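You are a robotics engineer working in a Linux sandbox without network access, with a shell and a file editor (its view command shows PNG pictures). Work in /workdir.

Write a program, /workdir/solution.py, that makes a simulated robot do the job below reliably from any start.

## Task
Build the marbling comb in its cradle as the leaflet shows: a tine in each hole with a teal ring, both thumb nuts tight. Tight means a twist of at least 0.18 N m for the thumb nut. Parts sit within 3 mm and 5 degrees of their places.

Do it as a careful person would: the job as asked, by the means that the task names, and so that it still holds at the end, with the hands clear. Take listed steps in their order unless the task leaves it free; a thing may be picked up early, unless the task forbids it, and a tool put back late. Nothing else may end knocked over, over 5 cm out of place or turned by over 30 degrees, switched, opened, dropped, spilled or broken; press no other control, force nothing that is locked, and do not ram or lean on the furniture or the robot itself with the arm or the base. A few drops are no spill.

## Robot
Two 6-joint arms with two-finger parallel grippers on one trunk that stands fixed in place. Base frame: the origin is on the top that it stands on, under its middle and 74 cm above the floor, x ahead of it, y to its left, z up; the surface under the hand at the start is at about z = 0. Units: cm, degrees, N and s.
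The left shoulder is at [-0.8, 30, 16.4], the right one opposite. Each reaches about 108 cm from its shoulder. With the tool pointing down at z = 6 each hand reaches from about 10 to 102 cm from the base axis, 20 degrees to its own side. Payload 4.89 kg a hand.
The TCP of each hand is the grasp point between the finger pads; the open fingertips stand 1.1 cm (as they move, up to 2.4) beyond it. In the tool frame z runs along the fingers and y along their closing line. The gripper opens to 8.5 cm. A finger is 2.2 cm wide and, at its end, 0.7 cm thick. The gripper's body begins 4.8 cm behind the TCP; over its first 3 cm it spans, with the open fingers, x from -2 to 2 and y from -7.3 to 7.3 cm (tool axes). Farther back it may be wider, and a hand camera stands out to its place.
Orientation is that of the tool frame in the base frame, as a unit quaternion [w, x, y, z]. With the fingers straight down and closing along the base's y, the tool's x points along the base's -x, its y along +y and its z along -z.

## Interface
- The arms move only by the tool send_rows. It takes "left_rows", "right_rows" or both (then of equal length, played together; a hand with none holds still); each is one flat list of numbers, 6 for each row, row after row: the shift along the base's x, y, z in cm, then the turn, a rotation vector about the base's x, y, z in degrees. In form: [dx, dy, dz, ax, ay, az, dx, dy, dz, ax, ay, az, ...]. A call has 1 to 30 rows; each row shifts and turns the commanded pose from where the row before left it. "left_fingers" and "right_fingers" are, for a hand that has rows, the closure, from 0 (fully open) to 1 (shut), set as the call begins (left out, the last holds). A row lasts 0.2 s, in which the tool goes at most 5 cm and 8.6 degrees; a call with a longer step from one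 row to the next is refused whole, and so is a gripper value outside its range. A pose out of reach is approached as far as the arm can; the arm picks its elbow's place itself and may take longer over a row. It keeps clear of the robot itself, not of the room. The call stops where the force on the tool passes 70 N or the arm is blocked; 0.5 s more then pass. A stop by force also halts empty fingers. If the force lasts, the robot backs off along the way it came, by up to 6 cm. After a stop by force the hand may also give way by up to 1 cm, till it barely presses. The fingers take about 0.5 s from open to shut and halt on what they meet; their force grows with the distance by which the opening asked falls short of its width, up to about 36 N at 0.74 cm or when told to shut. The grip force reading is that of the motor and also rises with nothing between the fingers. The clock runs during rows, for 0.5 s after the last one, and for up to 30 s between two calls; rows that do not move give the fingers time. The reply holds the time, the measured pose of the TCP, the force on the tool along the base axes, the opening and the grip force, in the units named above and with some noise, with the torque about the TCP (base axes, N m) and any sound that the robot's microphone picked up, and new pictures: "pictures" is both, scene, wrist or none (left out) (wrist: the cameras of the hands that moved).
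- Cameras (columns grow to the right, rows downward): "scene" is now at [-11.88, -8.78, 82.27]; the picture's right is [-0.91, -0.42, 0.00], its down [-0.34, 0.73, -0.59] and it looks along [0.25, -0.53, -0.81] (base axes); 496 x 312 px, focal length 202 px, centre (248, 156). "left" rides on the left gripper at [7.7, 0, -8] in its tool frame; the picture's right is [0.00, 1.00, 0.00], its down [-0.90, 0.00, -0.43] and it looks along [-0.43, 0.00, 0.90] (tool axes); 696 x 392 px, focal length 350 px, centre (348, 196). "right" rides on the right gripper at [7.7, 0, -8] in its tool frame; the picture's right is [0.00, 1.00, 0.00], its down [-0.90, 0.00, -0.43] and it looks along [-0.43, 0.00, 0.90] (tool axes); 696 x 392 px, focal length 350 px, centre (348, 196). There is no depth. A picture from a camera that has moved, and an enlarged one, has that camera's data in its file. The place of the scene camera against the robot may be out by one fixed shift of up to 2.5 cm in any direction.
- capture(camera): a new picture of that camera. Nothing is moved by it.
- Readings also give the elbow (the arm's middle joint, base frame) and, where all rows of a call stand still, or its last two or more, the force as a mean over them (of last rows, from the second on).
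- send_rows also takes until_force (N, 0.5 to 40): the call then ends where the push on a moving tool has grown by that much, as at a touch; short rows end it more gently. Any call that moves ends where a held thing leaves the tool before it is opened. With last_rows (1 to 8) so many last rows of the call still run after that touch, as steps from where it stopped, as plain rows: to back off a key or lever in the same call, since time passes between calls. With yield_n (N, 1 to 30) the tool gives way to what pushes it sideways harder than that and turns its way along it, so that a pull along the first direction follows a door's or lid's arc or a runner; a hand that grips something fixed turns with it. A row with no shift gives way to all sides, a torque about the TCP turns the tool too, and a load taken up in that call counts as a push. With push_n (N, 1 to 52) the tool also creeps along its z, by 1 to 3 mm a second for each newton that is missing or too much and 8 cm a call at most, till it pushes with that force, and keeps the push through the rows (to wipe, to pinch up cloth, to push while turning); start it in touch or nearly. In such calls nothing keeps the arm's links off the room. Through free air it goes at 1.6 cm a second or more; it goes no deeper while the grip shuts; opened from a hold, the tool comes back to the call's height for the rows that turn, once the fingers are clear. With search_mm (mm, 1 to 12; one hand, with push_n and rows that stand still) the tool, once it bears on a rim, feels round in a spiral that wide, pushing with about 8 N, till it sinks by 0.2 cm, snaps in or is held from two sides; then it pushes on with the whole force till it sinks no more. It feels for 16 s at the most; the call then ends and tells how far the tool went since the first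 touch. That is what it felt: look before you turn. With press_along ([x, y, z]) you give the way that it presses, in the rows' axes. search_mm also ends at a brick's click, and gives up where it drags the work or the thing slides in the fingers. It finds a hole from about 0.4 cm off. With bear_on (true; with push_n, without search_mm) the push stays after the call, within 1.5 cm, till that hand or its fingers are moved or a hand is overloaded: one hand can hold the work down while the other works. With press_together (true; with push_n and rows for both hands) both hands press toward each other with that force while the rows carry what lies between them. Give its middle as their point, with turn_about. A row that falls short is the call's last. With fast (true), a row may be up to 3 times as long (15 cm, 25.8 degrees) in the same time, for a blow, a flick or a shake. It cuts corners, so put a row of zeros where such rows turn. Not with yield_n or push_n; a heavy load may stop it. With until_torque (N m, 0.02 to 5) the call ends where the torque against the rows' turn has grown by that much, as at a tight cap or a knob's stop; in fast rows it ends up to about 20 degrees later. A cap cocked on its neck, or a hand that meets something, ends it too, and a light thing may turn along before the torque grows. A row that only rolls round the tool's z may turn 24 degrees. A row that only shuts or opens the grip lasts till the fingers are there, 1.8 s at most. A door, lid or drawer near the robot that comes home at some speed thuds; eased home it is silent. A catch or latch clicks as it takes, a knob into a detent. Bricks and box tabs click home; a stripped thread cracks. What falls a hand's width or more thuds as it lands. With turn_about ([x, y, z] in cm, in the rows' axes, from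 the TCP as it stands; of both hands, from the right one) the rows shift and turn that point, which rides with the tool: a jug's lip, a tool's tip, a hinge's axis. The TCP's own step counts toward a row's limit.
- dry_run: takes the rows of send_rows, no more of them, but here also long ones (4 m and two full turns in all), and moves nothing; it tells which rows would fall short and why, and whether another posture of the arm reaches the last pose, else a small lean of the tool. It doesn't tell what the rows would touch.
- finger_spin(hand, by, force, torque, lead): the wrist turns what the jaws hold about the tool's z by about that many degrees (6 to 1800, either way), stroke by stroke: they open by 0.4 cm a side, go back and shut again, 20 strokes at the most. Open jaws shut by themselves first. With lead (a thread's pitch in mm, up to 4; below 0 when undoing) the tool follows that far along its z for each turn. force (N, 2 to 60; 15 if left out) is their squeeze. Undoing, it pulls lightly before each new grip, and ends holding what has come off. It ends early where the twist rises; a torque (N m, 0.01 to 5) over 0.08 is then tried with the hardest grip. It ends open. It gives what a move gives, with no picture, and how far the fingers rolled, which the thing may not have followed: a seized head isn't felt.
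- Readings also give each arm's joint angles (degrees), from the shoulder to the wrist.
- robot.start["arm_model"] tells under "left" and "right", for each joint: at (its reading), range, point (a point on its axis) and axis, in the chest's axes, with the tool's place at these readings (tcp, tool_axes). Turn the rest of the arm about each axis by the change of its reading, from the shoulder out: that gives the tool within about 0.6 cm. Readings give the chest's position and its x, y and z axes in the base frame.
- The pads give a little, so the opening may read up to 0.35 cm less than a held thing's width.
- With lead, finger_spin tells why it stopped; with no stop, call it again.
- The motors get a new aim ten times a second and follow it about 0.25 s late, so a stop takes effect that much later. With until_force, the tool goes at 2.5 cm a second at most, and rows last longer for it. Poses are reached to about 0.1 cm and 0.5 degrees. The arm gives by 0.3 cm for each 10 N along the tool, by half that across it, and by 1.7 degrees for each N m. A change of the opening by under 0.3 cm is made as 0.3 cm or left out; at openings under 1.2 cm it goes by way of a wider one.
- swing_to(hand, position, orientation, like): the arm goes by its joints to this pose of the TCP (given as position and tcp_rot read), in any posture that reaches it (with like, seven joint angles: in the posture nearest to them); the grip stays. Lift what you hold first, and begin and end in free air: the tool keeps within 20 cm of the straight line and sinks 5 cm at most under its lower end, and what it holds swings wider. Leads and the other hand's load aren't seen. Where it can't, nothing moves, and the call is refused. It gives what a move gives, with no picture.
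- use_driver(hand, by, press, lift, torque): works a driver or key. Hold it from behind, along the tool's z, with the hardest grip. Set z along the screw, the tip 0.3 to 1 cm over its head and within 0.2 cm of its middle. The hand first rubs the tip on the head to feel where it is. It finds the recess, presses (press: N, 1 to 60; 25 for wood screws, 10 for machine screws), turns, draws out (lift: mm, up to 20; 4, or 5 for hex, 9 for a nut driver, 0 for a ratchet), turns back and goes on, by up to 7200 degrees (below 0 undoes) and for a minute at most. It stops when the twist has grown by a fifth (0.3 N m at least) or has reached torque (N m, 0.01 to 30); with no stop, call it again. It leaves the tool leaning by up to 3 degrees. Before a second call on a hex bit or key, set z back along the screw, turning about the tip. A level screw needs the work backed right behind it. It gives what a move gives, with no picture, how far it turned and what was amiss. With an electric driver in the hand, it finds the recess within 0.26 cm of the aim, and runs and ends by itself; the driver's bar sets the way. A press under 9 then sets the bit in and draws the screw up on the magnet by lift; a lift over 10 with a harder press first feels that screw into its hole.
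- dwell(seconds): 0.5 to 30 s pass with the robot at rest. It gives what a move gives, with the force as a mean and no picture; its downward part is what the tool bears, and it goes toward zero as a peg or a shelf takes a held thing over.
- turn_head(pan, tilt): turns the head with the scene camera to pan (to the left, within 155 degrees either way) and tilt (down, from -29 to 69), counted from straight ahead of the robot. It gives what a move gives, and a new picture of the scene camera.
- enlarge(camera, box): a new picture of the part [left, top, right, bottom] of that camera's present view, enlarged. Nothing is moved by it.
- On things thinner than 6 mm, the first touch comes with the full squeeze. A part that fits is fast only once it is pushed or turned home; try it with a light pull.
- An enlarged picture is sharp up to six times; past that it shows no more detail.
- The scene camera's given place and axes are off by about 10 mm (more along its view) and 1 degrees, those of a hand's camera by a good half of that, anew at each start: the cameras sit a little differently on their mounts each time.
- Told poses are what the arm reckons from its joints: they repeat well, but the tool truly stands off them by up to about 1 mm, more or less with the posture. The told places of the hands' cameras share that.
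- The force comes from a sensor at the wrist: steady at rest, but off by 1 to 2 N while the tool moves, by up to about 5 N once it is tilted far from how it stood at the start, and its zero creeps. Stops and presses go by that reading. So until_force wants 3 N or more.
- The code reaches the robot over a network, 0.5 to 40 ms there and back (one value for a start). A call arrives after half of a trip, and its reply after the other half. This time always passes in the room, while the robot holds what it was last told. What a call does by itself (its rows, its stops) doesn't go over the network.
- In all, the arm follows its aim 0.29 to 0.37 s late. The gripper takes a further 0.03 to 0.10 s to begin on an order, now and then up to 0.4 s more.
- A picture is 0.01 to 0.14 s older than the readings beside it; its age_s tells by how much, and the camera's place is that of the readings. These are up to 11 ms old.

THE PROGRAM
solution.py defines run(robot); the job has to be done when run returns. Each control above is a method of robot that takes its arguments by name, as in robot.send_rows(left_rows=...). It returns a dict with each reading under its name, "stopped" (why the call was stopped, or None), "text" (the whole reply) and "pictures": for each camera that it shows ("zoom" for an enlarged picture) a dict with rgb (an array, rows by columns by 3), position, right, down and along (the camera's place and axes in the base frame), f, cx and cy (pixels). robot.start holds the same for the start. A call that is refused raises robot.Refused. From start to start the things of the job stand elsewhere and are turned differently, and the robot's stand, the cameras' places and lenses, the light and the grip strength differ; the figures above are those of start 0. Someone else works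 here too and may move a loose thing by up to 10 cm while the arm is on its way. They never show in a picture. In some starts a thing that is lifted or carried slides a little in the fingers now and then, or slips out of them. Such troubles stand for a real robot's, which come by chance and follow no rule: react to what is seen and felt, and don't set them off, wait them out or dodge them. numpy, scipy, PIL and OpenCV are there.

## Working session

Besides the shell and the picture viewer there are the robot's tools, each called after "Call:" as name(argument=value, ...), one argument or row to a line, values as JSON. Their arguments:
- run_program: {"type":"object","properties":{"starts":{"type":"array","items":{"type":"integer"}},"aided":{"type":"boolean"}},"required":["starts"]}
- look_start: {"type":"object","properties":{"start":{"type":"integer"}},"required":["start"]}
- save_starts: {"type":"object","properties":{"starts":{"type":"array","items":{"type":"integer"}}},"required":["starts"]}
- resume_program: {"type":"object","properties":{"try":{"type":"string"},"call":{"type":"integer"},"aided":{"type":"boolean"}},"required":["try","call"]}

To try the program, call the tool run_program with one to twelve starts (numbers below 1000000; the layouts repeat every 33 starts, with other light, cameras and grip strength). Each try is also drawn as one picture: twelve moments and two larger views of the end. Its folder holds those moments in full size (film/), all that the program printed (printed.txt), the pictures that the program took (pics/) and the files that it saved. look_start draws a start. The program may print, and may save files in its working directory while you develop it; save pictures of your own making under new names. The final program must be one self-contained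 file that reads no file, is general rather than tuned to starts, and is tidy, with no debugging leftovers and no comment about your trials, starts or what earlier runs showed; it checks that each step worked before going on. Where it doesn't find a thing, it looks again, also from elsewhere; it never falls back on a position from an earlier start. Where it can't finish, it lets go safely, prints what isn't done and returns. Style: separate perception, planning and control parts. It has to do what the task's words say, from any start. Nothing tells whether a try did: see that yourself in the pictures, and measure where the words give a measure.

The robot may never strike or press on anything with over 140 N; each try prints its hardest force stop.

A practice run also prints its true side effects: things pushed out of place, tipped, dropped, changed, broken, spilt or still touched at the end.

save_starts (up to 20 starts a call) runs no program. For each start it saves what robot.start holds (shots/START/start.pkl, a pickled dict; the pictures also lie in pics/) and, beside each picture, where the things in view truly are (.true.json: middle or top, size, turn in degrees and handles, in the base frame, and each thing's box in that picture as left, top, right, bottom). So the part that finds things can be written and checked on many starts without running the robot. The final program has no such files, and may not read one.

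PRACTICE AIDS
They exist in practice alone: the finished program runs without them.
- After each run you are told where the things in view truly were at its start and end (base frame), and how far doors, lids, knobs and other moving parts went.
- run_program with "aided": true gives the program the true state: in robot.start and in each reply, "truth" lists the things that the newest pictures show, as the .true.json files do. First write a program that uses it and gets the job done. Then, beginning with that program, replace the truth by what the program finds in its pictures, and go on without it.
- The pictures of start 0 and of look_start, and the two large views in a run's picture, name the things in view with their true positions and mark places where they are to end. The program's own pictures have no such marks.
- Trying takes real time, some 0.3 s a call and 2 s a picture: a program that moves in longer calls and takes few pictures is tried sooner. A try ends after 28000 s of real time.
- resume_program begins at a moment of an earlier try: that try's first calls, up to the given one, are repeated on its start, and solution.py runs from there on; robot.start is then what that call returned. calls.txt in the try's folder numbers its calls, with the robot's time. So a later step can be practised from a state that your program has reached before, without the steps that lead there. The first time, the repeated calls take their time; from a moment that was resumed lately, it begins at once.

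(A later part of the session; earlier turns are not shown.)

```bash
cd /workdir; ls; ls dev dev/parts; cat dev/build.sh; cat dev/parts/10_geometry.py
```

```text
dev
mont.py
ortho.py
pics
runs
sheet.py
shots
solution.py
start0
survey.py
dev:
__pycache__
build.sh
capfit.py
capfit2.py
kin0.py
meas1.py
meas2.py
parts
probe_an.py
sol.py
t.py
t_kin.py
vis0.py
xb.py

dev/parts:
10_geometry.py
20_robot.py
30_parts.py
40_perception.py
#!/bin/sh
cat /workdir/dev/parts/*.py > /workdir/dev/sol.py
"""Builds the marbling comb in its cradle: spine, tines, handle bar, thumb nuts.

Sections: geometry, robot model, parts, perception, planning, control, job.
Units are cm, degrees, N and N m.  A pose is a 4 x 4 matrix in the base frame;
most functions also take whole arrays of poses.
"""

from dataclasses import dataclass, field

import cv2
import numpy as np
from scipy.ndimage import gaussian_filter1d, map_coordinates
from scipy.spatial.transform import Rotation


class Failure(Exception):
    """A step did not work out."""


class Dropped(Failure):
    """The held part has left the fingers."""


# =============================================================================
# Geometry
# =============================================================================

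UP = np.array([0.0, 0.0, 1.0])


def vec(x, y, z):
    return np.stack(np.broadcast_arrays(x, y, z), -1).astype(float)


def dot(a, b):
    return np.einsum("...i,...i->...", a, b)


def norm(a):
    return np.sqrt(dot(a, a))


def unit(a):
    return a / (norm(a)[..., None] + 1e-12)


def frame(axes, origin):
    shape = np.broadcast_shapes(np.shape(axes)[:-2], np.shape(origin)[:-1])
    pose = np.zeros(shape + (4, 4))
    pose[..., :3, :3], pose[..., :3, 3], pose[..., 3, 3] = axes, origin, 1.0
    return pose


def shift(x=0.0, y=0.0, z=0.0):
    return frame(np.eye(3), vec(x, y, z))


def twist(step):
    """The pose for a shift and a rotation vector, six numbers in all."""
    step = np.asarray(step, float)
    turns = Rotation.from_rotvec(step[..., 3:].reshape(-1, 3), degrees=True)
    return frame(turns.as_matrix().reshape(step.shape[:-1] + (3, 3)), step[..., :3])


def turn(x=0.0, y=0.0, z=0.0):
    rotation = vec(x, y, z)
    return twist(np.concatenate([0 * rotation, rotation], -1))


def flat(x, y, yaw=0.0, z=0.0):
    """An upright pose."""
    return shift(x, y, z) @ turn(z=yaw)


def inverse(pose):
    return np.linalg.inv(pose)


def origin(pose):
    return pose[..., :3, 3]


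def yaw_of(pose):
    return np.degrees(np.arctan2(pose[..., 1, 0], pose[..., 0, 0]))


def tilt_of(pose):
    return np.degrees(np.arccos(np.clip(pose[..., 2, 2], -1, 1)))


def carry(pose, points):
    """Points (n x 3) given in a frame, as seen from outside it."""
    return np.asarray(points, float) @ np.swapaxes(pose[..., :3, :3], -1, -2) + pose[..., None, :3, 3]


def step_between(start, end):
    """Shift and rotation vector, in base axes, that lead from one pose to another."""
    axes = end[..., :3, :3] @ np.swapaxes(start[..., :3, :3], -1, -2)
    rotation = Rotation.from_matrix(axes.reshape(-1, 3, 3)).as_rotvec(degrees=True)
    return np.concatenate([origin(end) - origin(start), rotation.reshape(axes.shape[:-1])], -1)


def between(start, end, fractions):
    """Poses on the straight way from start to end."""
    steps = np.asarray(fractions)[:, None] * step_between(start, end)
    return frame(twist(steps)[:, :3, :3] @ start[:3, :3], origin(start) + steps[:, :3])


def grid(*axes):
    """Every combination of the given values, one flat array for each axis."""
    return [a.ravel() for a in np.meshgrid(*axes, indexing="ij")]


def segment_distance(a, b, c, d):
    """Distance between the segments a-b and c-d."""
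    u, v, w = b - a, d - c, a - c
    uu, uv, vv, uw, vw = dot(u, u) + 1e-9, dot(u, v), dot(v, v) + 1e-9, dot(u, w), dot(v, w)
    s = np.clip((uv * vw - vv * uw) / (uu * vv - uv * uv + 1e-9), 0, 1)
    t = np.clip((uv * s + vw) / vv, 0, 1)
    s = np.clip((uv * t - uw) / uu, 0, 1)
    return norm(w + s[..., None] * u - t[..., None] * v)


@dataclass
class Capsules:
    """Rounded rods from a to b (... x k x 3) with k radii."""

    a: np.ndarray
    b: np.ndarray
    radius: np.ndarray

    @classmethod
    def of(cls, rods):
        ends = np.broadcast_arrays(*[np.asarray(end, float) for rod in rods for end in rod[:2]])
        return cls(np.stack(ends[0::2], -2), np.stack(ends[1::2], -2), np.array([rod[2] for rod in rods], float))

    def rods(self):
        return [(self.a[..., k, :], self.b[..., k, :], r) for k, r in enumerate(self.radius)]

    def __add__(self, other):
        return Capsules.of(self.rods() + other.rods())

    def __getitem__(self, index):
        return Capsules(self.a[..., index, :], self.b[..., index, :], self.radius[index])

    def moved(self, pose):
        return Capsules(carry(pose, self.a), carry(pose, self.b), self.radius)

    def gaps(self, other):
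        """For each of these rods, the gap to the nearest of the other ones."""
        distance = segment_distance(self.a[..., :, None, :], self.b[..., :, None, :],
                                    other.a[..., None, :, :], other.b[..., None, :, :])
        return (distance - other.radius).min(-1) - self.radius

    def spheres(self):
        """Centres and radii of balls strung closely along the rods."""
        centres, radii = [], []
        for a, b, radius in self.rods():
            count = int(np.ceil(np.nanmax(norm(b - a), initial=0.0) / max(radius, 0.6))) + 1
            centres.append(a[..., None, :] + np.linspace(0, 1, count)[:, None] * (b - a)[..., None, :])
            radii += [radius] * count
        return np.concatenate(centres, -2), np.array(radii)


@dataclass
class Box:
    """A block with its middle at pose and the given half sizes."""

    pose: np.ndarray
    half: np.ndarray

    @classmethod
    def standing(cls, length, width, bottom, top, x=0.0, y=0.0):
        return cls(shift(x, y, (bottom + top) / 2), np.array([length, width, top - bottom]) / 2)

    def moved(self, pose):
        return Box(pose @ self.pose, self.half)

    def local(self, points):
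        return (points - origin(self.pose)) @ self.pose[:3, :3]

    def distance(self, points):
        over = np.abs(self.local(points)) - self.half
        return norm(np.maximum(over, 0)) + np.minimum(over.max(-1), 0)

    def blocks(self, eye, points):
        """Whether the block lies between the eye and each point."""
        start = self.local(eye)
        way = self.local(points) - start + 1e-9
        near, far = (-self.half - start) / way, (self.half - start) / way
        enter, leave = np.minimum(near, far).max(-1), np.maximum(near, far).min(-1)
        return (enter < leave) & (leave > 0) & (enter < 1)
```

```bash
cd /workdir; cat dev/parts/20_robot.py; cat dev/parts/30_parts.py
```

```text
# =============================================================================
# Robot model
# =============================================================================

SIDES = ("left", "right")
OTHER = {"left": "right", "right": "left"}
FULL_OPENING = 8.5
CAMERA = frame(np.array([[0, -0.902, -0.431], [1, 0, 0], [0, -0.431, 0.902]]), [7.7, 0, -8])
HEAD_COLUMN = Capsules.of([((0, 0, 0), (0, 0, 4.7), 4.5), ((-7, 0, 9), (4, 0, 9), 1.5),
                           ((0, 0, 10), (-14, 0, 70), 1.0), ((-4, 0, 10), (-14.5, 0, 70), 1.5),
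                           ((-13, 0, 76), (-13, 0, 84), 10.0)])
KEEP_OUT = 2.2  # the robot's own control holds its links this far apart


def finger_reach(opening):
    """How far the fingertips stand beyond the TCP."""
    return float(np.interp(opening, [0, 1.3, 2.5, 4.25, 6.5, 8.5], [2.42, 2.45, 2.39, 2.24, 1.8, 1.12]))


def finger_boxes(opening):
    """The fingers and the links behind them, in the tool frame."""
    tip, side = finger_reach(opening), opening / 2
    return [box for s in (-1, 1) for box in (
        Box.standing(2.2, 0.75, tip - 4.0, tip, y=s * (side + 0.375)),
        Box.standing(2.2, 1.6, tip - 6.0, tip - 1.8, y=s * (side + 0.8)),
        Box.standing(3.9, 5.6, -9.0, tip - 5.0, y=s * (side / 2 + 3.2)))]


def hand_shape(opening):
    """The hand at its true size, in the tool frame: the four fingertip rods first."""
    tip, side = finger_reach(opening), opening / 2
    span = 4.6 + 0.12 * opening
    rods = [((x, s * (side + 0.37), tip - 0.37), (x, s * (side + 0.37), tip - 2.4), 0.42)
            for s in (-1, 1) for x in (-0.73, 0.73)]
    for s in (-1, 1):
        rods += [((0, s * (side + 0.7), tip - 2.8), (0, s * (side + 1.4), tip - 5.2), 1.2),
                 ((0, s * (side + 1.4), tip - 5.8), (0, s * span, -6.5), 1.9)]
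    rods += [((0, -span, -7.5), (0, span, -7.5), 2.0), ((0, 0, -9.5), (0, 0, -14), 4.3),
             ((7.9, -1, -10), (7.9, 1, -10), 2.6)]
    return Capsules.of(rods)


def hand_keep_out(opening):
    """The hand as the robot's own control keeps it clear of the robot."""
    span, side, tip = 4.1 + 0.24 * opening, opening / 2, finger_reach(opening) - 1.6
    return Capsules.of([((0, 0, -14), (0, 0, -9.9), 4.3), ((0, -span, -6.2), (0, span, -6.2), 1.2),
                        ((0, side + 1, -4), (0, side, tip), 0.7), ((0, -side - 1, -4), (0, -side, tip), 0.7),
                        ((7.9, 0, -10.5), (7.9, 0, -10.5), 1.2)])


class Arm:
    """Kinematics and shape of one arm, elbow up and wrist over the hand.

    The left arm mirrors the right one, so both are reckoned as a right arm.
    """

    SHOULDER = np.array([6.0, -42.0, 16.4])
    UPPER, FORE, OFFSET, LINK, HAND = 42.5, 39.2, 13.4, 10.0, 24.2
    LOWEST = np.array([-170.0, -95, 2, -66, -170, -175])
    HIGHEST = np.array([170.0, 112, 164, 273, 170, 175])
    # Links: foot, column, shoulder, upper arm, elbow, forearm and three at the wrist.
    TRUE_RADII = np.array([7.6, 6.0, 6.0, 5.0, 6.0, 4.0, 4.2, 4.2, 4.2])
    KEEP_OUT_RADII = np.array([9.5, 6.3, 7.3, 5.0, 6.9, 3.8, 5.4, 3.9, 4.3])
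    ROOT, MOVING, WRIST = slice(0, 4), slice(2, None), slice(6, None)

    def __init__(self, side):
        self.mirror = np.array([1.0, 1.0 if side == "right" else -1.0, 1.0])
        self.foot = self.SHOULDER * self.mirror * [1, 1, 0]

    @staticmethod
    def _axes(heading, pitch):
        """Directions aside from the arm's plane, and forward and down in it."""
        ahead, aside = vec(np.cos(heading), np.sin(heading), 0), vec(-np.sin(heading), np.cos(heading), 0)
        cos, sin = np.cos(pitch)[..., None], np.sin(pitch)[..., None]
        return aside, cos * ahead - sin * UP, -sin * ahead - cos * UP

    def _chain(self, joints):
        q = np.radians(np.moveaxis(np.asarray(joints, float), -1, 0))
        elbow = self.SHOULDER - self.UPPER * self._axes(q[0], q[1])[2]
        wrist = elbow - self.FORE * self._axes(q[0], q[1] + q[2])[2]
        aside, forward, down = self._axes(q[0], q[1] + q[2] - q[3])
        cos5, sin5, cos6, sin6 = (f(a)[..., None] for a in q[4:] for f in (np.cos, np.sin))
        z = sin5 * down + cos5 * aside
        x = sin6 * (sin5 * aside - cos5 * down) - cos6 * forward
        return elbow, wrist, aside, forward, x, z

    def pose(self, joints):
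        _, wrist, aside, forward, x, z = self._chain(joints)
        place = wrist + self.OFFSET * aside + self.LINK * forward + self.HAND * z
        x, z = x * self.mirror, z * self.mirror
        return frame(np.stack([x, np.cross(z, x), z], -1), place * self.mirror)

    def joints(self, pose):
        """The joint angles for a pose of the TCP; not-a-number where it is out of reach."""
        x, z = pose[..., :3, 0] * self.mirror, pose[..., :3, 2] * self.mirror
        reach = origin(pose) * self.mirror - self.HAND * z - self.SHOULDER
        with np.errstate(invalid="ignore", divide="ignore"):
            heading = np.arctan2(reach[..., 1], reach[..., 0]) - np.arcsin(self.OFFSET / norm(reach[..., :2]))
            heading = (heading + np.pi) % (2 * np.pi) - np.pi
            aside, ahead, _ = self._axes(heading, np.zeros_like(heading))
            pitch = np.arctan2(-dot(z, ahead), -z[..., 2])
            _, forward, down = self._axes(heading, pitch)
            q5 = np.arccos(np.clip(dot(z, aside), -1, 1))
            q6 = np.arctan2(dot(x, aside) * np.sin(q5) - dot(x, down) * np.cos(q5), -dot(x, forward))
            wrist = reach - self.LINK * forward
            out, up = dot(wrist, ahead), wrist[..., 2]
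            q3 = np.arccos((out ** 2 + up ** 2 - self.UPPER ** 2 - self.FORE ** 2) / (2 * self.UPPER * self.FORE))
            q2 = np.arctan2(out, up) - np.arctan2(self.FORE * np.sin(q3), self.UPPER + self.FORE * np.cos(q3))
        return np.degrees(np.stack([heading, q2, q3, q2 + q3 - pitch, q5, q6], -1))

    def links(self, joints, radii):
        elbow, wrist, aside, forward, _, z = self._chain(joints)
        shoulder, turning = self.SHOULDER, wrist + self.OFFSET * aside
        hand = turning + self.LINK * forward
        ends = [(shoulder - 16.4 * UP, shoulder - 12.6 * UP), (shoulder - 16 * UP, shoulder + 1.5 * UP),
                (shoulder + 3.8 * aside, shoulder + 15.8 * aside), (shoulder + 13.8 * aside, elbow + 13.8 * aside),
                (elbow + 2.7 * aside, elbow + 16 * aside), (elbow + 0.7 * aside, wrist + 0.7 * aside),
                (wrist - 1.3 * aside, wrist + 12.7 * aside), (turning - forward, hand + forward),
                (hand - 1.8 * z, hand + 8.2 * z)]
        return Capsules.of([(a * self.mirror, b * self.mirror, r) for (a, b), r in zip(ends, radii)])

    def slack(self, joints):
        """About how many cm the arm stands from its joint stops and singular postures."""
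        _, wrist, _, forward, _, _ = self._chain(joints)
        out = dot(wrist + self.LINK * forward - self.SHOULDER, self._axes(np.radians(joints[..., 0]), np.zeros(()))[1])
        stops = np.minimum(joints - self.LOWEST, self.HIGHEST - joints).min(-1)
        return np.min([(stops - 1.5) / 1.5, (joints[..., 2] - 14) / 5, (60 - np.abs(joints[..., 4] - 90)) / 4,
                       (out - 7) / 2], 0)


ARMS = {side: Arm(side) for side in SIDES}


def tool_axes(yaw, lean):
    """Fingers down, the camera facing along yaw; then leant so that the fingers point that way."""
    return turn(z=yaw) @ turn(y=180 - np.asarray(lean, float))


# =============================================================================
# Parts
# =============================================================================

PLATE = 1.2  # thickness of the spine and of the bar
SEAT = 4.8  # height at which the cradle bears the spine
STUD_X, STUD_TOP = 10.3, 4.8
TINE_LENGTH, TINE_HEAD = 5.8, 1.2
NUT_HEIGHT = 1.4
NUT_CATCH = 0.6  # how far a nut slips over its stud before the thread begins
PITCH = 0.1
HOLES = [(x, y) for x in np.arange(-7.5, 8, 3) for y in (-0.9, 0.9)]
HOLDER_HOLES = [(x, 0.0) for x in (-4.0, 0.0, 4.0)]


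def oblong(length, width, z, x=0.0, y=0.0):
    return vec(x + length / 2 * np.array([1, 1, -1, -1]), y + width / 2 * np.array([1, -1, -1, 1]), z)


def circle(radius, z, x=0.0, y=0.0, count=24):
    angles = np.arange(count) * 2 * np.pi / count
    return vec(x + radius * np.cos(angles), y + radius * np.sin(angles), z)


def dots(xs, ys, z):
    return vec(*grid(xs, ys), z)


def rim(length, width, z, spacing):
    """Points round an oblong."""
    xs, ys = (np.linspace(-size / 2, size / 2, int(size / spacing) + 2) for size in (length, width))
    return np.concatenate([dots(xs[1:-1], ys[[0, -1]], z), dots(xs[[0, -1]], ys, z)])


class Solid:
    """A convex piece or a flat mark whose outline is looked for in pictures.

    The cue names what sets it off from what lies around it; a telling outline has to show.
    """

    def __init__(self, cue, *layers, telling=True):
        self.cue, self.corners, self.telling = cue, np.concatenate(layers), telling


@dataclass
class Marks:
    """Points of a thing that have a paint (weight over 0), or beside it that have not (below 0)."""

    paint: str
    points: np.ndarray
    weight: float


@dataclass
class Hold:
    """How a part is taken: across this width, the fingers no lower than this height."""

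    width: float
    opening: float
    lowest: float
    offsets: tuple
    rods: Capsules


@dataclass(eq=False)
class Kind:
    name: str
    size: float  # half its length
    period: float  # it looks the same after a turn by this much; 0 if it is round
    solids: list
    boxes: list
    marks: list = field(default_factory=list)
    hold: Hold = None


def plank_rods(z):
    return [((-11.4, y, z), (11.4, y, z), 0.75) for y in (-1.35, 0, 1.35)]


SPINE = Kind(
    "spine", 12.0, 180,
    solids=[Solid("warm", oblong(24, 4, 0), oblong(24, 4, PLATE))]
    + [Solid("dark", circle(0.25, PLATE, x, y), telling=False) for x, y in HOLES]
    + [Solid("cool", circle(0.75, PLATE, x, y), telling=False) for x, y in HOLES]
    + [Solid("cool", circle(0.3, PLATE, x), circle(0.3, STUD_TOP - 0.2, x), circle(0.18, STUD_TOP, x), telling=False)
       for x in (-STUD_X, STUD_X)],
    boxes=[Box.standing(24, 4, 0, PLATE)] + [Box.standing(0.6, 0.6, PLATE, STUD_TOP, x) for x in (-STUD_X, STUD_X)],
    marks=[Marks("wood", dots([0, -3, 3, -6, 6, -9, 9, -11.3, 11.3], [0, -1.2, 1.2], PLATE), 1.0),
           Marks("wood", rim(26.4, 6.4, 0.6, 3), -1.0), Marks("teal", vec(*np.transpose(HOLES), PLATE), 1.0)],
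    hold=Hold(4.0, 5.6, 0.15, (0, -2.5, 2.5), Capsules.of(
        plank_rods(0.6) + [((x, 0, PLATE), (x, 0, STUD_TOP - 0.3), 0.4) for x in (-STUD_X, STUD_X)])))

BAR = Kind(
    "handle bar", 12.0, 180,
    solids=[Solid("warm", oblong(24, 4, 0), oblong(24, 4, PLATE)),
            Solid("any", oblong(11, 2.2, PLATE), oblong(11, 2.2, 3.3), oblong(10.6, 1.8, 3.6), telling=False)]
    + [Solid("dark", circle(0.36, PLATE, x), telling=False) for x in (-STUD_X, STUD_X)],
    boxes=[Box.standing(24, 4, 0, PLATE), Box.standing(11, 2.2, PLATE, 3.6)],
    marks=[Marks("walnut", dots([0, -3, 3, -6, 6, -9, 9, -11.3, 11.3], [0, -1.2, 1.2], PLATE), 1.0),
           Marks("walnut", rim(26.4, 6.4, 0.6, 3), -1.0)],
    hold=Hold(2.2, 4.2, PLATE + 0.4, (0, -2.0, 2.0), Capsules.of(
        plank_rods(0.6) + [((-4.5, 0, 2.5), (4.5, 0, 2.5), 1.2)])))

NUT = Kind(
    "thumb nut", 1.3, 0,
    solids=[Solid("warm", circle(1.28, 0), circle(1.28, NUT_HEIGHT - 0.1), circle(1.2, NUT_HEIGHT)),
            Solid("dark", circle(0.34, NUT_HEIGHT))],
    boxes=[Box.standing(2.6, 1.9, 0, NUT_HEIGHT), Box.standing(1.9, 2.6, 0, NUT_HEIGHT)],
    marks=[Marks("brass", circle(0.8, 1.0, count=8), 1.0), Marks("brass", circle(2.4, 0.7, count=10), -1.0)],
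    hold=Hold(2.6, 4.0, 0.22, (0,), Capsules.of([((0, 0, 0.7), (0, 0, 0.7), 1.4)])))

TINE = Kind(
    "tine", 2.9, 0,
    solids=[Solid("any", circle(0.6, TINE_LENGTH - TINE_HEAD), circle(0.6, TINE_LENGTH - 0.1), circle(0.5, TINE_LENGTH)),
            Solid("any", circle(0.06, 0), circle(0.2, 0.45), circle(0.2, TINE_LENGTH - TINE_HEAD))],
    boxes=[Box.standing(1.1, 1.1, TINE_LENGTH - TINE_HEAD, TINE_LENGTH), Box.standing(0.4, 0.4, 0, TINE_LENGTH - TINE_HEAD)],
    hold=Hold(1.2, 2.6, TINE_LENGTH - TINE_HEAD, (0,), Capsules.of([((0, 0, 0.3), (0, 0, TINE_LENGTH - 0.5), 0.4)])))

HOLDER = Kind(
    "tine holder", 5.8, 180,
    solids=[Solid("warm", oblong(11.6, 5.4, 0), oblong(11.6, 5.4, 2.8))],
    boxes=[Box.standing(11.6, 5.4, 0, 2.8)],
    marks=[Marks("wood", dots([-2, 2, -5, 5], [0, -1.9, 1.9], 2.8), 1.0), Marks("wood", rim(14.6, 8.4, 1.4, 2.5), -1.0)])

CRADLE = Kind(
    "cradle", 14.5, 180,
    solids=[Solid("dark", oblong(29, 8, 0), oblong(29, 8, 0.8))]
    + [Solid("cool", oblong(length, width, SEAT, x, y), oblong(length, width, 5.4, x, y),
             oblong(length - 0.5, width - 0.5, 5.8, x, y))
       for s in (-1, 1) for length, width, x, y in (
           (0.8, 5.8, s * 12.5, 0), (2.8, 0.8, s * 10.7, -2.5), (2.8, 0.8, s * 10.7, 2.5))]
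    + [Solid("light", circle(0.36, 0.85, x, y), telling=False) for x in (-13.8, 13.8) for y in (-3, 3)],
    boxes=[Box.standing(29, 8, 0, 0.8)] + [box for s in (-1, 1) for box in (
        Box.standing(3.6, 5.8, 0.8, SEAT, s * 11.1), Box.standing(0.8, 5.8, SEAT, 5.8, s * 12.5),
        Box.standing(2.8, 0.8, SEAT, 5.8, s * 10.7, -2.5), Box.standing(2.8, 0.8, SEAT, 5.8, s * 10.7, 2.5))],
    marks=[Marks("slate", dots([0, -4, 4, -8, 8, -13, 13], [0, -3, 3], 0.8), 1.0),
           Marks("slate", rim(32, 11, 0.4, 4), -1.0),
           Marks("blue", np.concatenate([dots([-12.5, 12.5], [-2, 0, 2], 5.4),
                                         dots([-11.2, -10, 10, 11.2], [-2.5, 2.5], 5.4)]), 1.0)])

BOARD = shift(y=-9.65) @ turn(x=47.5)  # the leaflet's board: x along its foot, y up its face
LEAFLET = Kind(
    "leaflet", 21.0, 360,
    solids=[Solid("paper", carry(BOARD, oblong(42, 36, 0, y=18)))],
    boxes=[Box.standing(42, 36, -0.5, 0, y=18).moved(BOARD), Box.standing(42, 12, 0, 7.5, y=3.7)])


@dataclass(eq=False)
class Thing:
    """Something on the table."""

    kind: Kind
    pose: np.ndarray
    built_in: bool = False
    support: "Thing" = None  # the holder or spine that it stands in, and moves with

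    def boxes(self):
        return [box.moved(self.pose) for box in self.kind.boxes]

    def middle(self):
        return origin(self.pose @ self.kind.boxes[0].pose)
```

```bash
cd /workdir; cat dev/parts/40_perception.py; cat dev/vis0.py; cat dev/xb.py; cat survey.py
```

```text
# =============================================================================
# Perception
# =============================================================================

# Paints as log(red / green) and log(blue / green) against the grey of the table, and their spreads.
PAINTS = {"wood": (0.24, -0.46, 0.14, 0.2), "walnut": (0.38, -0.22, 0.16, 0.14), "brass": (0.22, -1.0, 0.24, 0.34),
          "teal": (-0.8, -0.03, 0.4, 0.2), "blue": (-0.55, 0.36, 0.28, 0.18), "grey": (0.0, 0.0, 0.13, 0.17)}
LEAST_STEP = {"warm": 0.16, "cool": 0.16, "dark": 0.16, "light": 0.14, "paper": 0.08, "any": 0.08}
ON_TABLE = np.array([3.0, 3.0, 1e-3, 1e-3, 1e-3, 30.0])  # how far a fit may move a thing, for each freedom
ANY_WAY = np.array([1.0, 1.0, 1.0, 5.0, 5.0, 5.0])


class View:
    """One picture, with the place of its camera and the pieces of the robot that stand before it."""

    def __init__(self, picture, mount, fingers, links, whole=None):
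        axes = Rotation.from_matrix(np.stack([picture[key] for key in ("right", "down", "along")], 1))
        self.told = frame(axes.as_matrix(), np.array(picture["position"], float))
        self.focal, self.centre = picture["f"], np.array([picture["cx"], picture["cy"]]) - 0.5
        self.mount, self.fingers, self.links = mount, fingers, links
        logs = np.log(cv2.GaussianBlur(picture["rgb"].astype(np.float32), (0, 0), 0.8) + 10)
        self.size = np.array(logs.shape[1::-1])
        light, tint = logs.mean(-1), logs[..., ::2] - logs[..., 1:2]
        if whole is None:
            grey = (norm(tint) < 0.2) & (light > np.quantile(light, 0.3))
            self.table = (np.median(light[grey]), np.median(tint[grey], 0)) if grey.any() else (light.mean(), 0)
        else:
            self.table = whole.table
        self.light, self.tint = light - self.table[0], tint - self.table[1]

    @property
    def pose(self):
        return self.told @ twist(self.mount)

    def project(self, points, mount=None):
        camera = self.pose if mount is None else self.told @ twist(mount)
        local = (points - origin(camera)) @ camera[:3, :3]
        return local[..., :2] / np.maximum(local[..., 2:], 0.1) * self.focal + self.centre

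    def ground(self, pixels, z):
        """The points at height z that these pixels look at."""
        rays = vec(*np.moveaxis((pixels - self.centre) / self.focal, -1, 0), 1) @ self.pose[:3, :3].T
        return origin(self.pose) + rays * ((z - self.pose[2, 3]) / np.minimum(rays[..., 2], -1e-3))[..., None]

    def scale(self, points):
        """Pixels for each cm at these points."""
        return self.focal / np.maximum((points - origin(self.pose)) @ self.pose[:3, 2], 1)

    def sees(self, points, boxes=()):
        eye, pixels = origin(self.pose), self.project(points)
        seen = ((pixels > 3) & (pixels < self.size - 4)).all(-1)
        seen[seen] = ~hidden(eye, points[seen], self.fingers + list(boxes), self.links)
        return seen

    def sample(self, image, pixels):
        flat_pixels = pixels.reshape(-1, 2)
        x, y = (np.clip(flat_pixels[:, k], 0, self.size[k] - 1) for k in (0, 1))
        return map_coordinates(image, [y, x], order=1).reshape(pixels.shape[:-1])

    def paint(self, name):
        """For each pixel, how like that paint it is, from 0 to 1."""
        if name == "slate":
            return self.paint("grey") * np.clip((-0.25 - self.light) / 0.25, 0, 1)
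        red, blue, red_spread, blue_spread = PAINTS[name]
        off = ((self.tint[..., 0] - red) / red_spread) ** 2 + ((self.tint[..., 1] - blue) / blue_spread) ** 2
        return np.exp(-0.25 * off ** 2)

    def cue(self, name):
        """Pictures in which a solid with that cue is higher than its surroundings."""
        warmth = self.tint[..., 0] - self.tint[..., 1]
        return {"warm": [warmth], "cool": [-warmth], "dark": [-self.light], "light": [self.light],
                "paper": [self.light + warmth], "any": [self.light, 0.7 * warmth]}[name]


def hidden(eye, points, boxes, links):
    """Whether a box or a link of the robot lies between the eye and each point."""
    near = points + 0.2 * unit(eye - points)
    behind = (segment_distance(eye[..., None, :], near[..., None, :], links.a, links.b) < links.radius).any(-1)
    for box in boxes:
        behind |= box.blocks(eye, near)
    return behind


@dataclass
class Trace:
    """Points on the outlines of a thing, and where a picture shows an edge for them."""

    view: View
    points: np.ndarray
    normals: np.ndarray
    pixels: np.ndarray
    found: np.ndarray
    telling: np.ndarray
    in_view: float

    def misfit(self, pose, mount=None):
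        return dot(self.view.project(carry(pose, self.points), mount) - self.pixels, self.normals)

    def shown(self, pose):
        """The share of the telling outlines in view that the picture bears out."""
        allowed = np.maximum(1.3, 0.06 * self.view.scale(carry(pose, self.points)))
        agrees = self.found & (np.abs(self.misfit(pose)) < allowed)
        return agrees[self.telling].mean() if self.telling.any() else 0.0


def outline(view, solid, pose):
    """Points along a solid's outline, in its own frame, with the outward direction in the picture."""
    pixels = view.project(carry(pose, solid.corners))
    hull = cv2.convexHull(pixels.astype(np.float32), returnPoints=False).ravel()
    ends = np.roll(hull, -1)
    sides = pixels[ends] - pixels[hull]
    way = np.concatenate([[0], np.cumsum(norm(sides))])
    count = int(np.clip(way[-1] / 5, 8, 160))
    along = (np.arange(count) + 0.5) / count * way[-1]
    side = np.clip(np.searchsorted(way, along) - 1, 0, len(hull) - 1)
    part = ((along - way[side]) / (norm(sides)[side] + 1e-9))[:, None]
    points = solid.corners[hull[side]] * (1 - part) + solid.corners[ends[side]] * part
    normals = unit(sides[side][:, ::-1] * [1, -1])
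    return points, normals * np.sign(dot(normals, pixels[hull[side]] - pixels[hull].mean(0)))[:, None]


def find_edges(view, cue, pixels, normals, reach):
    """For each pixel the clearest edge of that cue along its normal, within reach pixels."""
    offsets = np.arange(-np.ceil(reach) - 3, np.ceil(reach) + 3.1, 0.5)
    lines = pixels[:, None] + offsets[:, None] * normals[:, None]
    lines = lines + np.array([-1.5, 0, 1.5])[:, None, None, None] * (normals[:, ::-1] * [1, -1])[:, None]
    steps = [-8 * gaussian_filter1d(view.sample(image, lines).mean(0), 1.6, order=1, mode="nearest")
             for image in view.cue(cue)]
    steps = np.hypot(*steps) if cue == "any" else steps[0]
    peaks = (steps[:, 1:-1] >= steps[:, :-2]) & (steps[:, 1:-1] > steps[:, 2:]) & (np.abs(offsets[1:-1]) <= reach)
    liking = peaks * np.clip(steps[:, 1:-1], 0, None) * np.exp(-(offsets[1:-1] / reach) ** 2)
    best = liking.argmax(1) + 1
    before, at, after = (steps[np.arange(len(best)), best + k] for k in (-1, 0, 1))
    offset = offsets[best] + 0.25 * (before - after) / np.minimum(before - 2 * at + after, -1e-6)
    found = (liking.max(1) > 0) & (at > LEAST_STEP[cue])
    return pixels + np.where(found, offset, 0)[:, None] * normals, found


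def trace(view, kind, pose, error, boxes=(), solids=None):
    """Looks for a thing's outlines within error cm of where the pose puts them."""
    solids = [solid for solid in solids or kind.solids
              if solid.telling or np.ptp(solid.corners, axis=0).max() > 1.6 * error]
    outlines = [outline(view, solid, pose) for solid in solids]
    points, normals = (np.concatenate(column) for column in zip(*outlines))
    owner = np.repeat(np.arange(len(solids)), [len(line[0]) for line in outlines])
    cues, telling = (np.array([getattr(solid, key) for solid in solids])[owner] for key in ("cue", "telling"))
    places = carry(pose, points)
    own = [Box(pose @ box.pose, box.half - 0.1) for box in kind.boxes]
    seen = view.sees(places, own + list(boxes))
    reach = max(2.5, error * np.median(view.scale(places)))
    pixels, found = view.project(places), np.zeros(len(points), bool)
    for cue in set(cues[seen]):
        these = seen & (cues == cue)
        pixels[these], found[these] = find_edges(view, cue, pixels[these], normals[these], reach)
    in_view = seen[telling].mean() if telling.any() else seen.mean()
    return Trace(view, points[seen], normals[seen], pixels[seen], found[seen], telling[seen], in_view)


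@dataclass
class Fit:
    pose: np.ndarray
    shown: float  # share of the outlines in view that the pictures bear out
    in_view: float
    doubt: float  # how far its ends may be off, level
    traces: list


def fit(views, kind, guess, error, freedom=ON_TABLE, boxes=(), pivot=np.eye(4), solids=None):
    """Moves a thing's pose, about the pivot in its frame, till its outlines lie on the pictures' edges."""
    def posed(x):
        return guess @ pivot @ twist(x * freedom) @ inverse(pivot)

    x, spread = np.zeros(6), np.eye(6)
    for reach in np.geomspace(error, min(error, 0.12), 5):
        traces = [trace(view, kind, posed(x), reach, boxes, solids) for view in views]
        noise = [max(0.5, 0.25 * reach * view.scale(origin(guess))) for view in views]

        def misfits(x):
            pose = posed(x)
            return np.concatenate([t.misfit(pose)[t.found] / n for t, n in zip(traces, noise)])

        x, spread = robust_solve(misfits, x)
    pose = posed(x)
    traces = [trace(view, kind, pose, min(error, 0.12), boxes, solids) for view in views]
    weights = [t.telling.sum() + 1e-6 for t in traces]
    doubt = np.sqrt(np.diag(spread)) * freedom
    return Fit(pose, np.average([t.shown(pose) for t in traces], weights=weights), max(t.in_view for t in traces),
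               norm(doubt[:2]) + np.radians(doubt[5]) * kind.size * (kind.period > 0), traces)


def robust_solve(misfits, x):
    """Least squares that discounts outliers; each unknown is expected within 1 of 0. Also gives the covariance."""
    for _ in range(4):
        now = misfits(x)
        slopes = np.stack([(misfits(x + 1e-4 * axis) - now) / 1e-4 for axis in np.eye(len(x))], 1)
        weighted = slopes.T / (1 + (now / 2) ** 2) ** 2 / 4
        spread = np.linalg.inv(weighted @ slopes + np.eye(len(x)))
        x = x - spread @ (weighted @ now + x)
    return x, spread


def propose(view, kind, boxes, z=0.0, count=4):
    """Rough poses at which the picture has a thing's paints."""
    step = min(1.0, kind.size / 3)
    pixels = np.stack(grid(np.arange(2, view.size[0], 4), np.arange(2, view.size[1], 4)), -1).astype(float)
    places = view.ground(pixels, z + kind.marks[0].points[0, 2])
    clear = view.sees(places, boxes) & (norm(places - origin(view.pose)) < 95)
    clear_image = cv2.resize(clear.reshape(-1, len(np.arange(2, view.size[1], 4))).T.astype(np.uint8),
                             tuple(view.size.tolist()), interpolation=cv2.INTER_NEAREST)
    blur = 0.25 * step * view.focal / view.pose[2, 3]
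    paints = {marks.paint: cv2.GaussianBlur(view.paint(marks.paint), (0, 0), blur) for marks in kind.marks}
    seeds = places[clear & (view.sample(paints[kind.marks[0].paint], pixels) > 0.3)]
    seeds = np.unique(np.round(seeds[:, :2] / step), axis=0) * step
    if not len(seeds):
        return []
    yaws = np.arange(0, kind.period, min(12, 70 / kind.size)) if kind.period else np.zeros(1)
    scores = np.zeros((len(yaws), len(seeds)))
    for marks in kind.marks:
        image = np.where(clear_image > 0, paints[marks.paint], np.nan)
        image[[0, -1]] = image[:, [0, -1]] = np.nan
        for row, yaw in zip(scores, yaws):
            at = view.project(vec(*seeds.T, z)[:, None] + carry(turn(z=yaw), marks.points))
            at = np.clip(at + 0.5, 0, view.size - 1).astype(int)
            values = image[at[..., 1], at[..., 0]]
            known = np.isfinite(values).sum(1)
            row += marks.weight * np.nansum(values, 1) / np.maximum(known, 0.75 * len(marks.points) * (marks.weight > 0) + 1e-6)
    poses = []
    while len(poses) < count and scores.max() > 0.4:
        yaw, seed = np.unravel_index(scores.argmax(), scores.shape)
        poses.append(flat(*seeds[seed], yaws[yaw], z))
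        scores[:, norm(seeds - seeds[seed]) < max(2.5, kind.size / 2)] = 0
    return poses


import numpy as np, cv2, json
from scipy.spatial.transform import Rotation as Rot
from scipy.optimize import least_squares
def load(path):
    d=json.load(open(path+'.json')); d={k:(np.array(v) if isinstance(v,list) else v) for k,v in d.items()}
    d['rgb']=cv2.imread(path+'.png')[...,::-1].copy(); return d
def cam(p,d=np.zeros(6)):
    R=np.stack([p['right'],p['down'],p['along']],1); U,_,V=np.linalg.svd(R); R=U@V
    return p['position']+R@d[:3], R@Rot.from_rotvec(np.radians(d[3:6])).as_matrix()
def proj(p,P,d=np.zeros(6)):
    c,R=cam(p,d); X=(np.asarray(P)-c)@R
    return X[...,:2]/X[...,2:]*p['f']+[p['cx']-.5,p['cy']-.5]
def back(p,uv,z,d=np.zeros(6)):
    c,R=cam(p,d); uv=np.asarray(uv,float); r=np.concatenate([(uv-[p['cx']-.5,p['cy']-.5])/p['f'],np.ones(uv.shape[:-1]+(1,))],-1)@R.T
    return c+r*((z-c[2])/r[...,2])[...,None]
def tri(obs,d):
    A=np.zeros((3,3)); b=np.zeros(3)
    for p,uv in obs:
        c,R=cam(p,d); r=R@np.r_[(np.array(uv)-[p['cx']-.5,p['cy']-.5])/p['f'],1]; r/=np.linalg.norm(r)
        M=np.eye(3)-np.outer(r,r); A+=M; b+=M@c
    X=np.linalg.solve(A,b); return np.round(X,2),[np.round(proj(p,X,d)-uv,1) for p,uv in obs]
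def rings(p):
    hsv=cv2.cvtColor(cv2.GaussianBlur(p['rgb'],(0,0),.7),cv2.COLOR_RGB2HSV)
    m=((abs(hsv[...,0].astype(int)-90)<20)&(hsv[...,1]>70)&(hsv[...,2]>90)).astype('u1')
    cs,_=cv2.findContours(m,cv2.RETR_EXTERNAL,cv2.CHAIN_APPROX_NONE); out=[]
    for c in cs:
        if len(c)<16 or c.min()<1 or c[:,0,0].max()>694 or c[:,0,1].max()>390: continue
        e=cv2.fitEllipse(c); a=cv2.contourArea(c)
        if abs(a/(np.pi*e[1][0]*e[1][1]/4)-1)<.04: out.append(c[:,0].astype(float))
    return out
import sys,time; sys.path.insert(0,'/workdir/dev')
from kin0 import *
import vis0
np.set_printoptions(suppress=True,linewidth=170,precision=3)
Z6=[0]*6
class XB(Bot):
    def show(s,side,tag=''):
        t=s.st; print(f"{tag:14s} t={t['time']:6.1f} p={t[side+'_position']} F={t[side+'_ft_force']} T={t[side+'_ft_torque']} op={t[side+'_opening']} g={t[side+'_grip_force']}", t.get('stopped') or '')
    def settle(s,side,sec=.5): return s.upd(s.r.dwell(seconds=sec))
    def grip(s,side,op):
        r=s.send(side,[Z6],**{side+'_fingers':float(np.clip(1-op/8.5,0,1))}); s.show(side,'grip'); return r
    def fine(s,side,p,R=None,n=2,step=4.8):
        s.line(side,p,R,step=step)
        for i in range(n):
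            s.settle(side); e=np.array(p)-s.pose(side)[0]
            if abs(e).max()<.03: break
            s.line(side,p,R)
        s.show(side,'fine')
    def pic(s,side,zoom=()):
        pic=s.r.capture(camera=side)['pictures'][side]
        for Z,w in zoom:
            u,v=vis0.proj(pic,np.array(Z,float)); h=w*392/696
            u=np.clip(u,w/2,696-w/2); v=np.clip(v,h/2,392-h/2)
            s.r.enlarge(camera=side,box=[int(u-w/2),int(v-h/2),int(u+w/2),int(v+h/2)])
        return pic
    def down(s,side,dist,f=5,step=.08):
        n=int(np.ceil(dist/step))
        for i in range(0,n,30):
            r=s.upd(s.r.send_rows(**{side+'_rows':[0,0,-step,0,0,0]*min(30,n-i)},until_force=f))
            if r['stopped']: break
        s.show(side,'down'); return r
import pickle, json, sys, numpy as np, glob, os
for n in sorted(int(os.path.basename(p)) for p in glob.glob('shots/*')):
    s=pickle.load(open(f'shots/{n}/start.pkl','rb'))
    print('==',n,'L',s['left_position'],'R',s['right_position'],'head',s.get('head pan, tilt'),'chest',s['chest position'])
    for k,p in s['pictures'].items():
        print('   cam',k,np.round(p['position'],1),np.round(p['along'],2),p['f'],p['rgb'].shape)
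    t=json.load(open(f'shots/{n}/pics/000_scene.true.json'))
    for th in t['things']:
        print('   ',th['name'],th['centre'],th['size'],th['yaw'],th['tilt'], {k:v for k,v in th.items() if k not in('name','centre','size','yaw','tilt','box','foot_top_z')})
```

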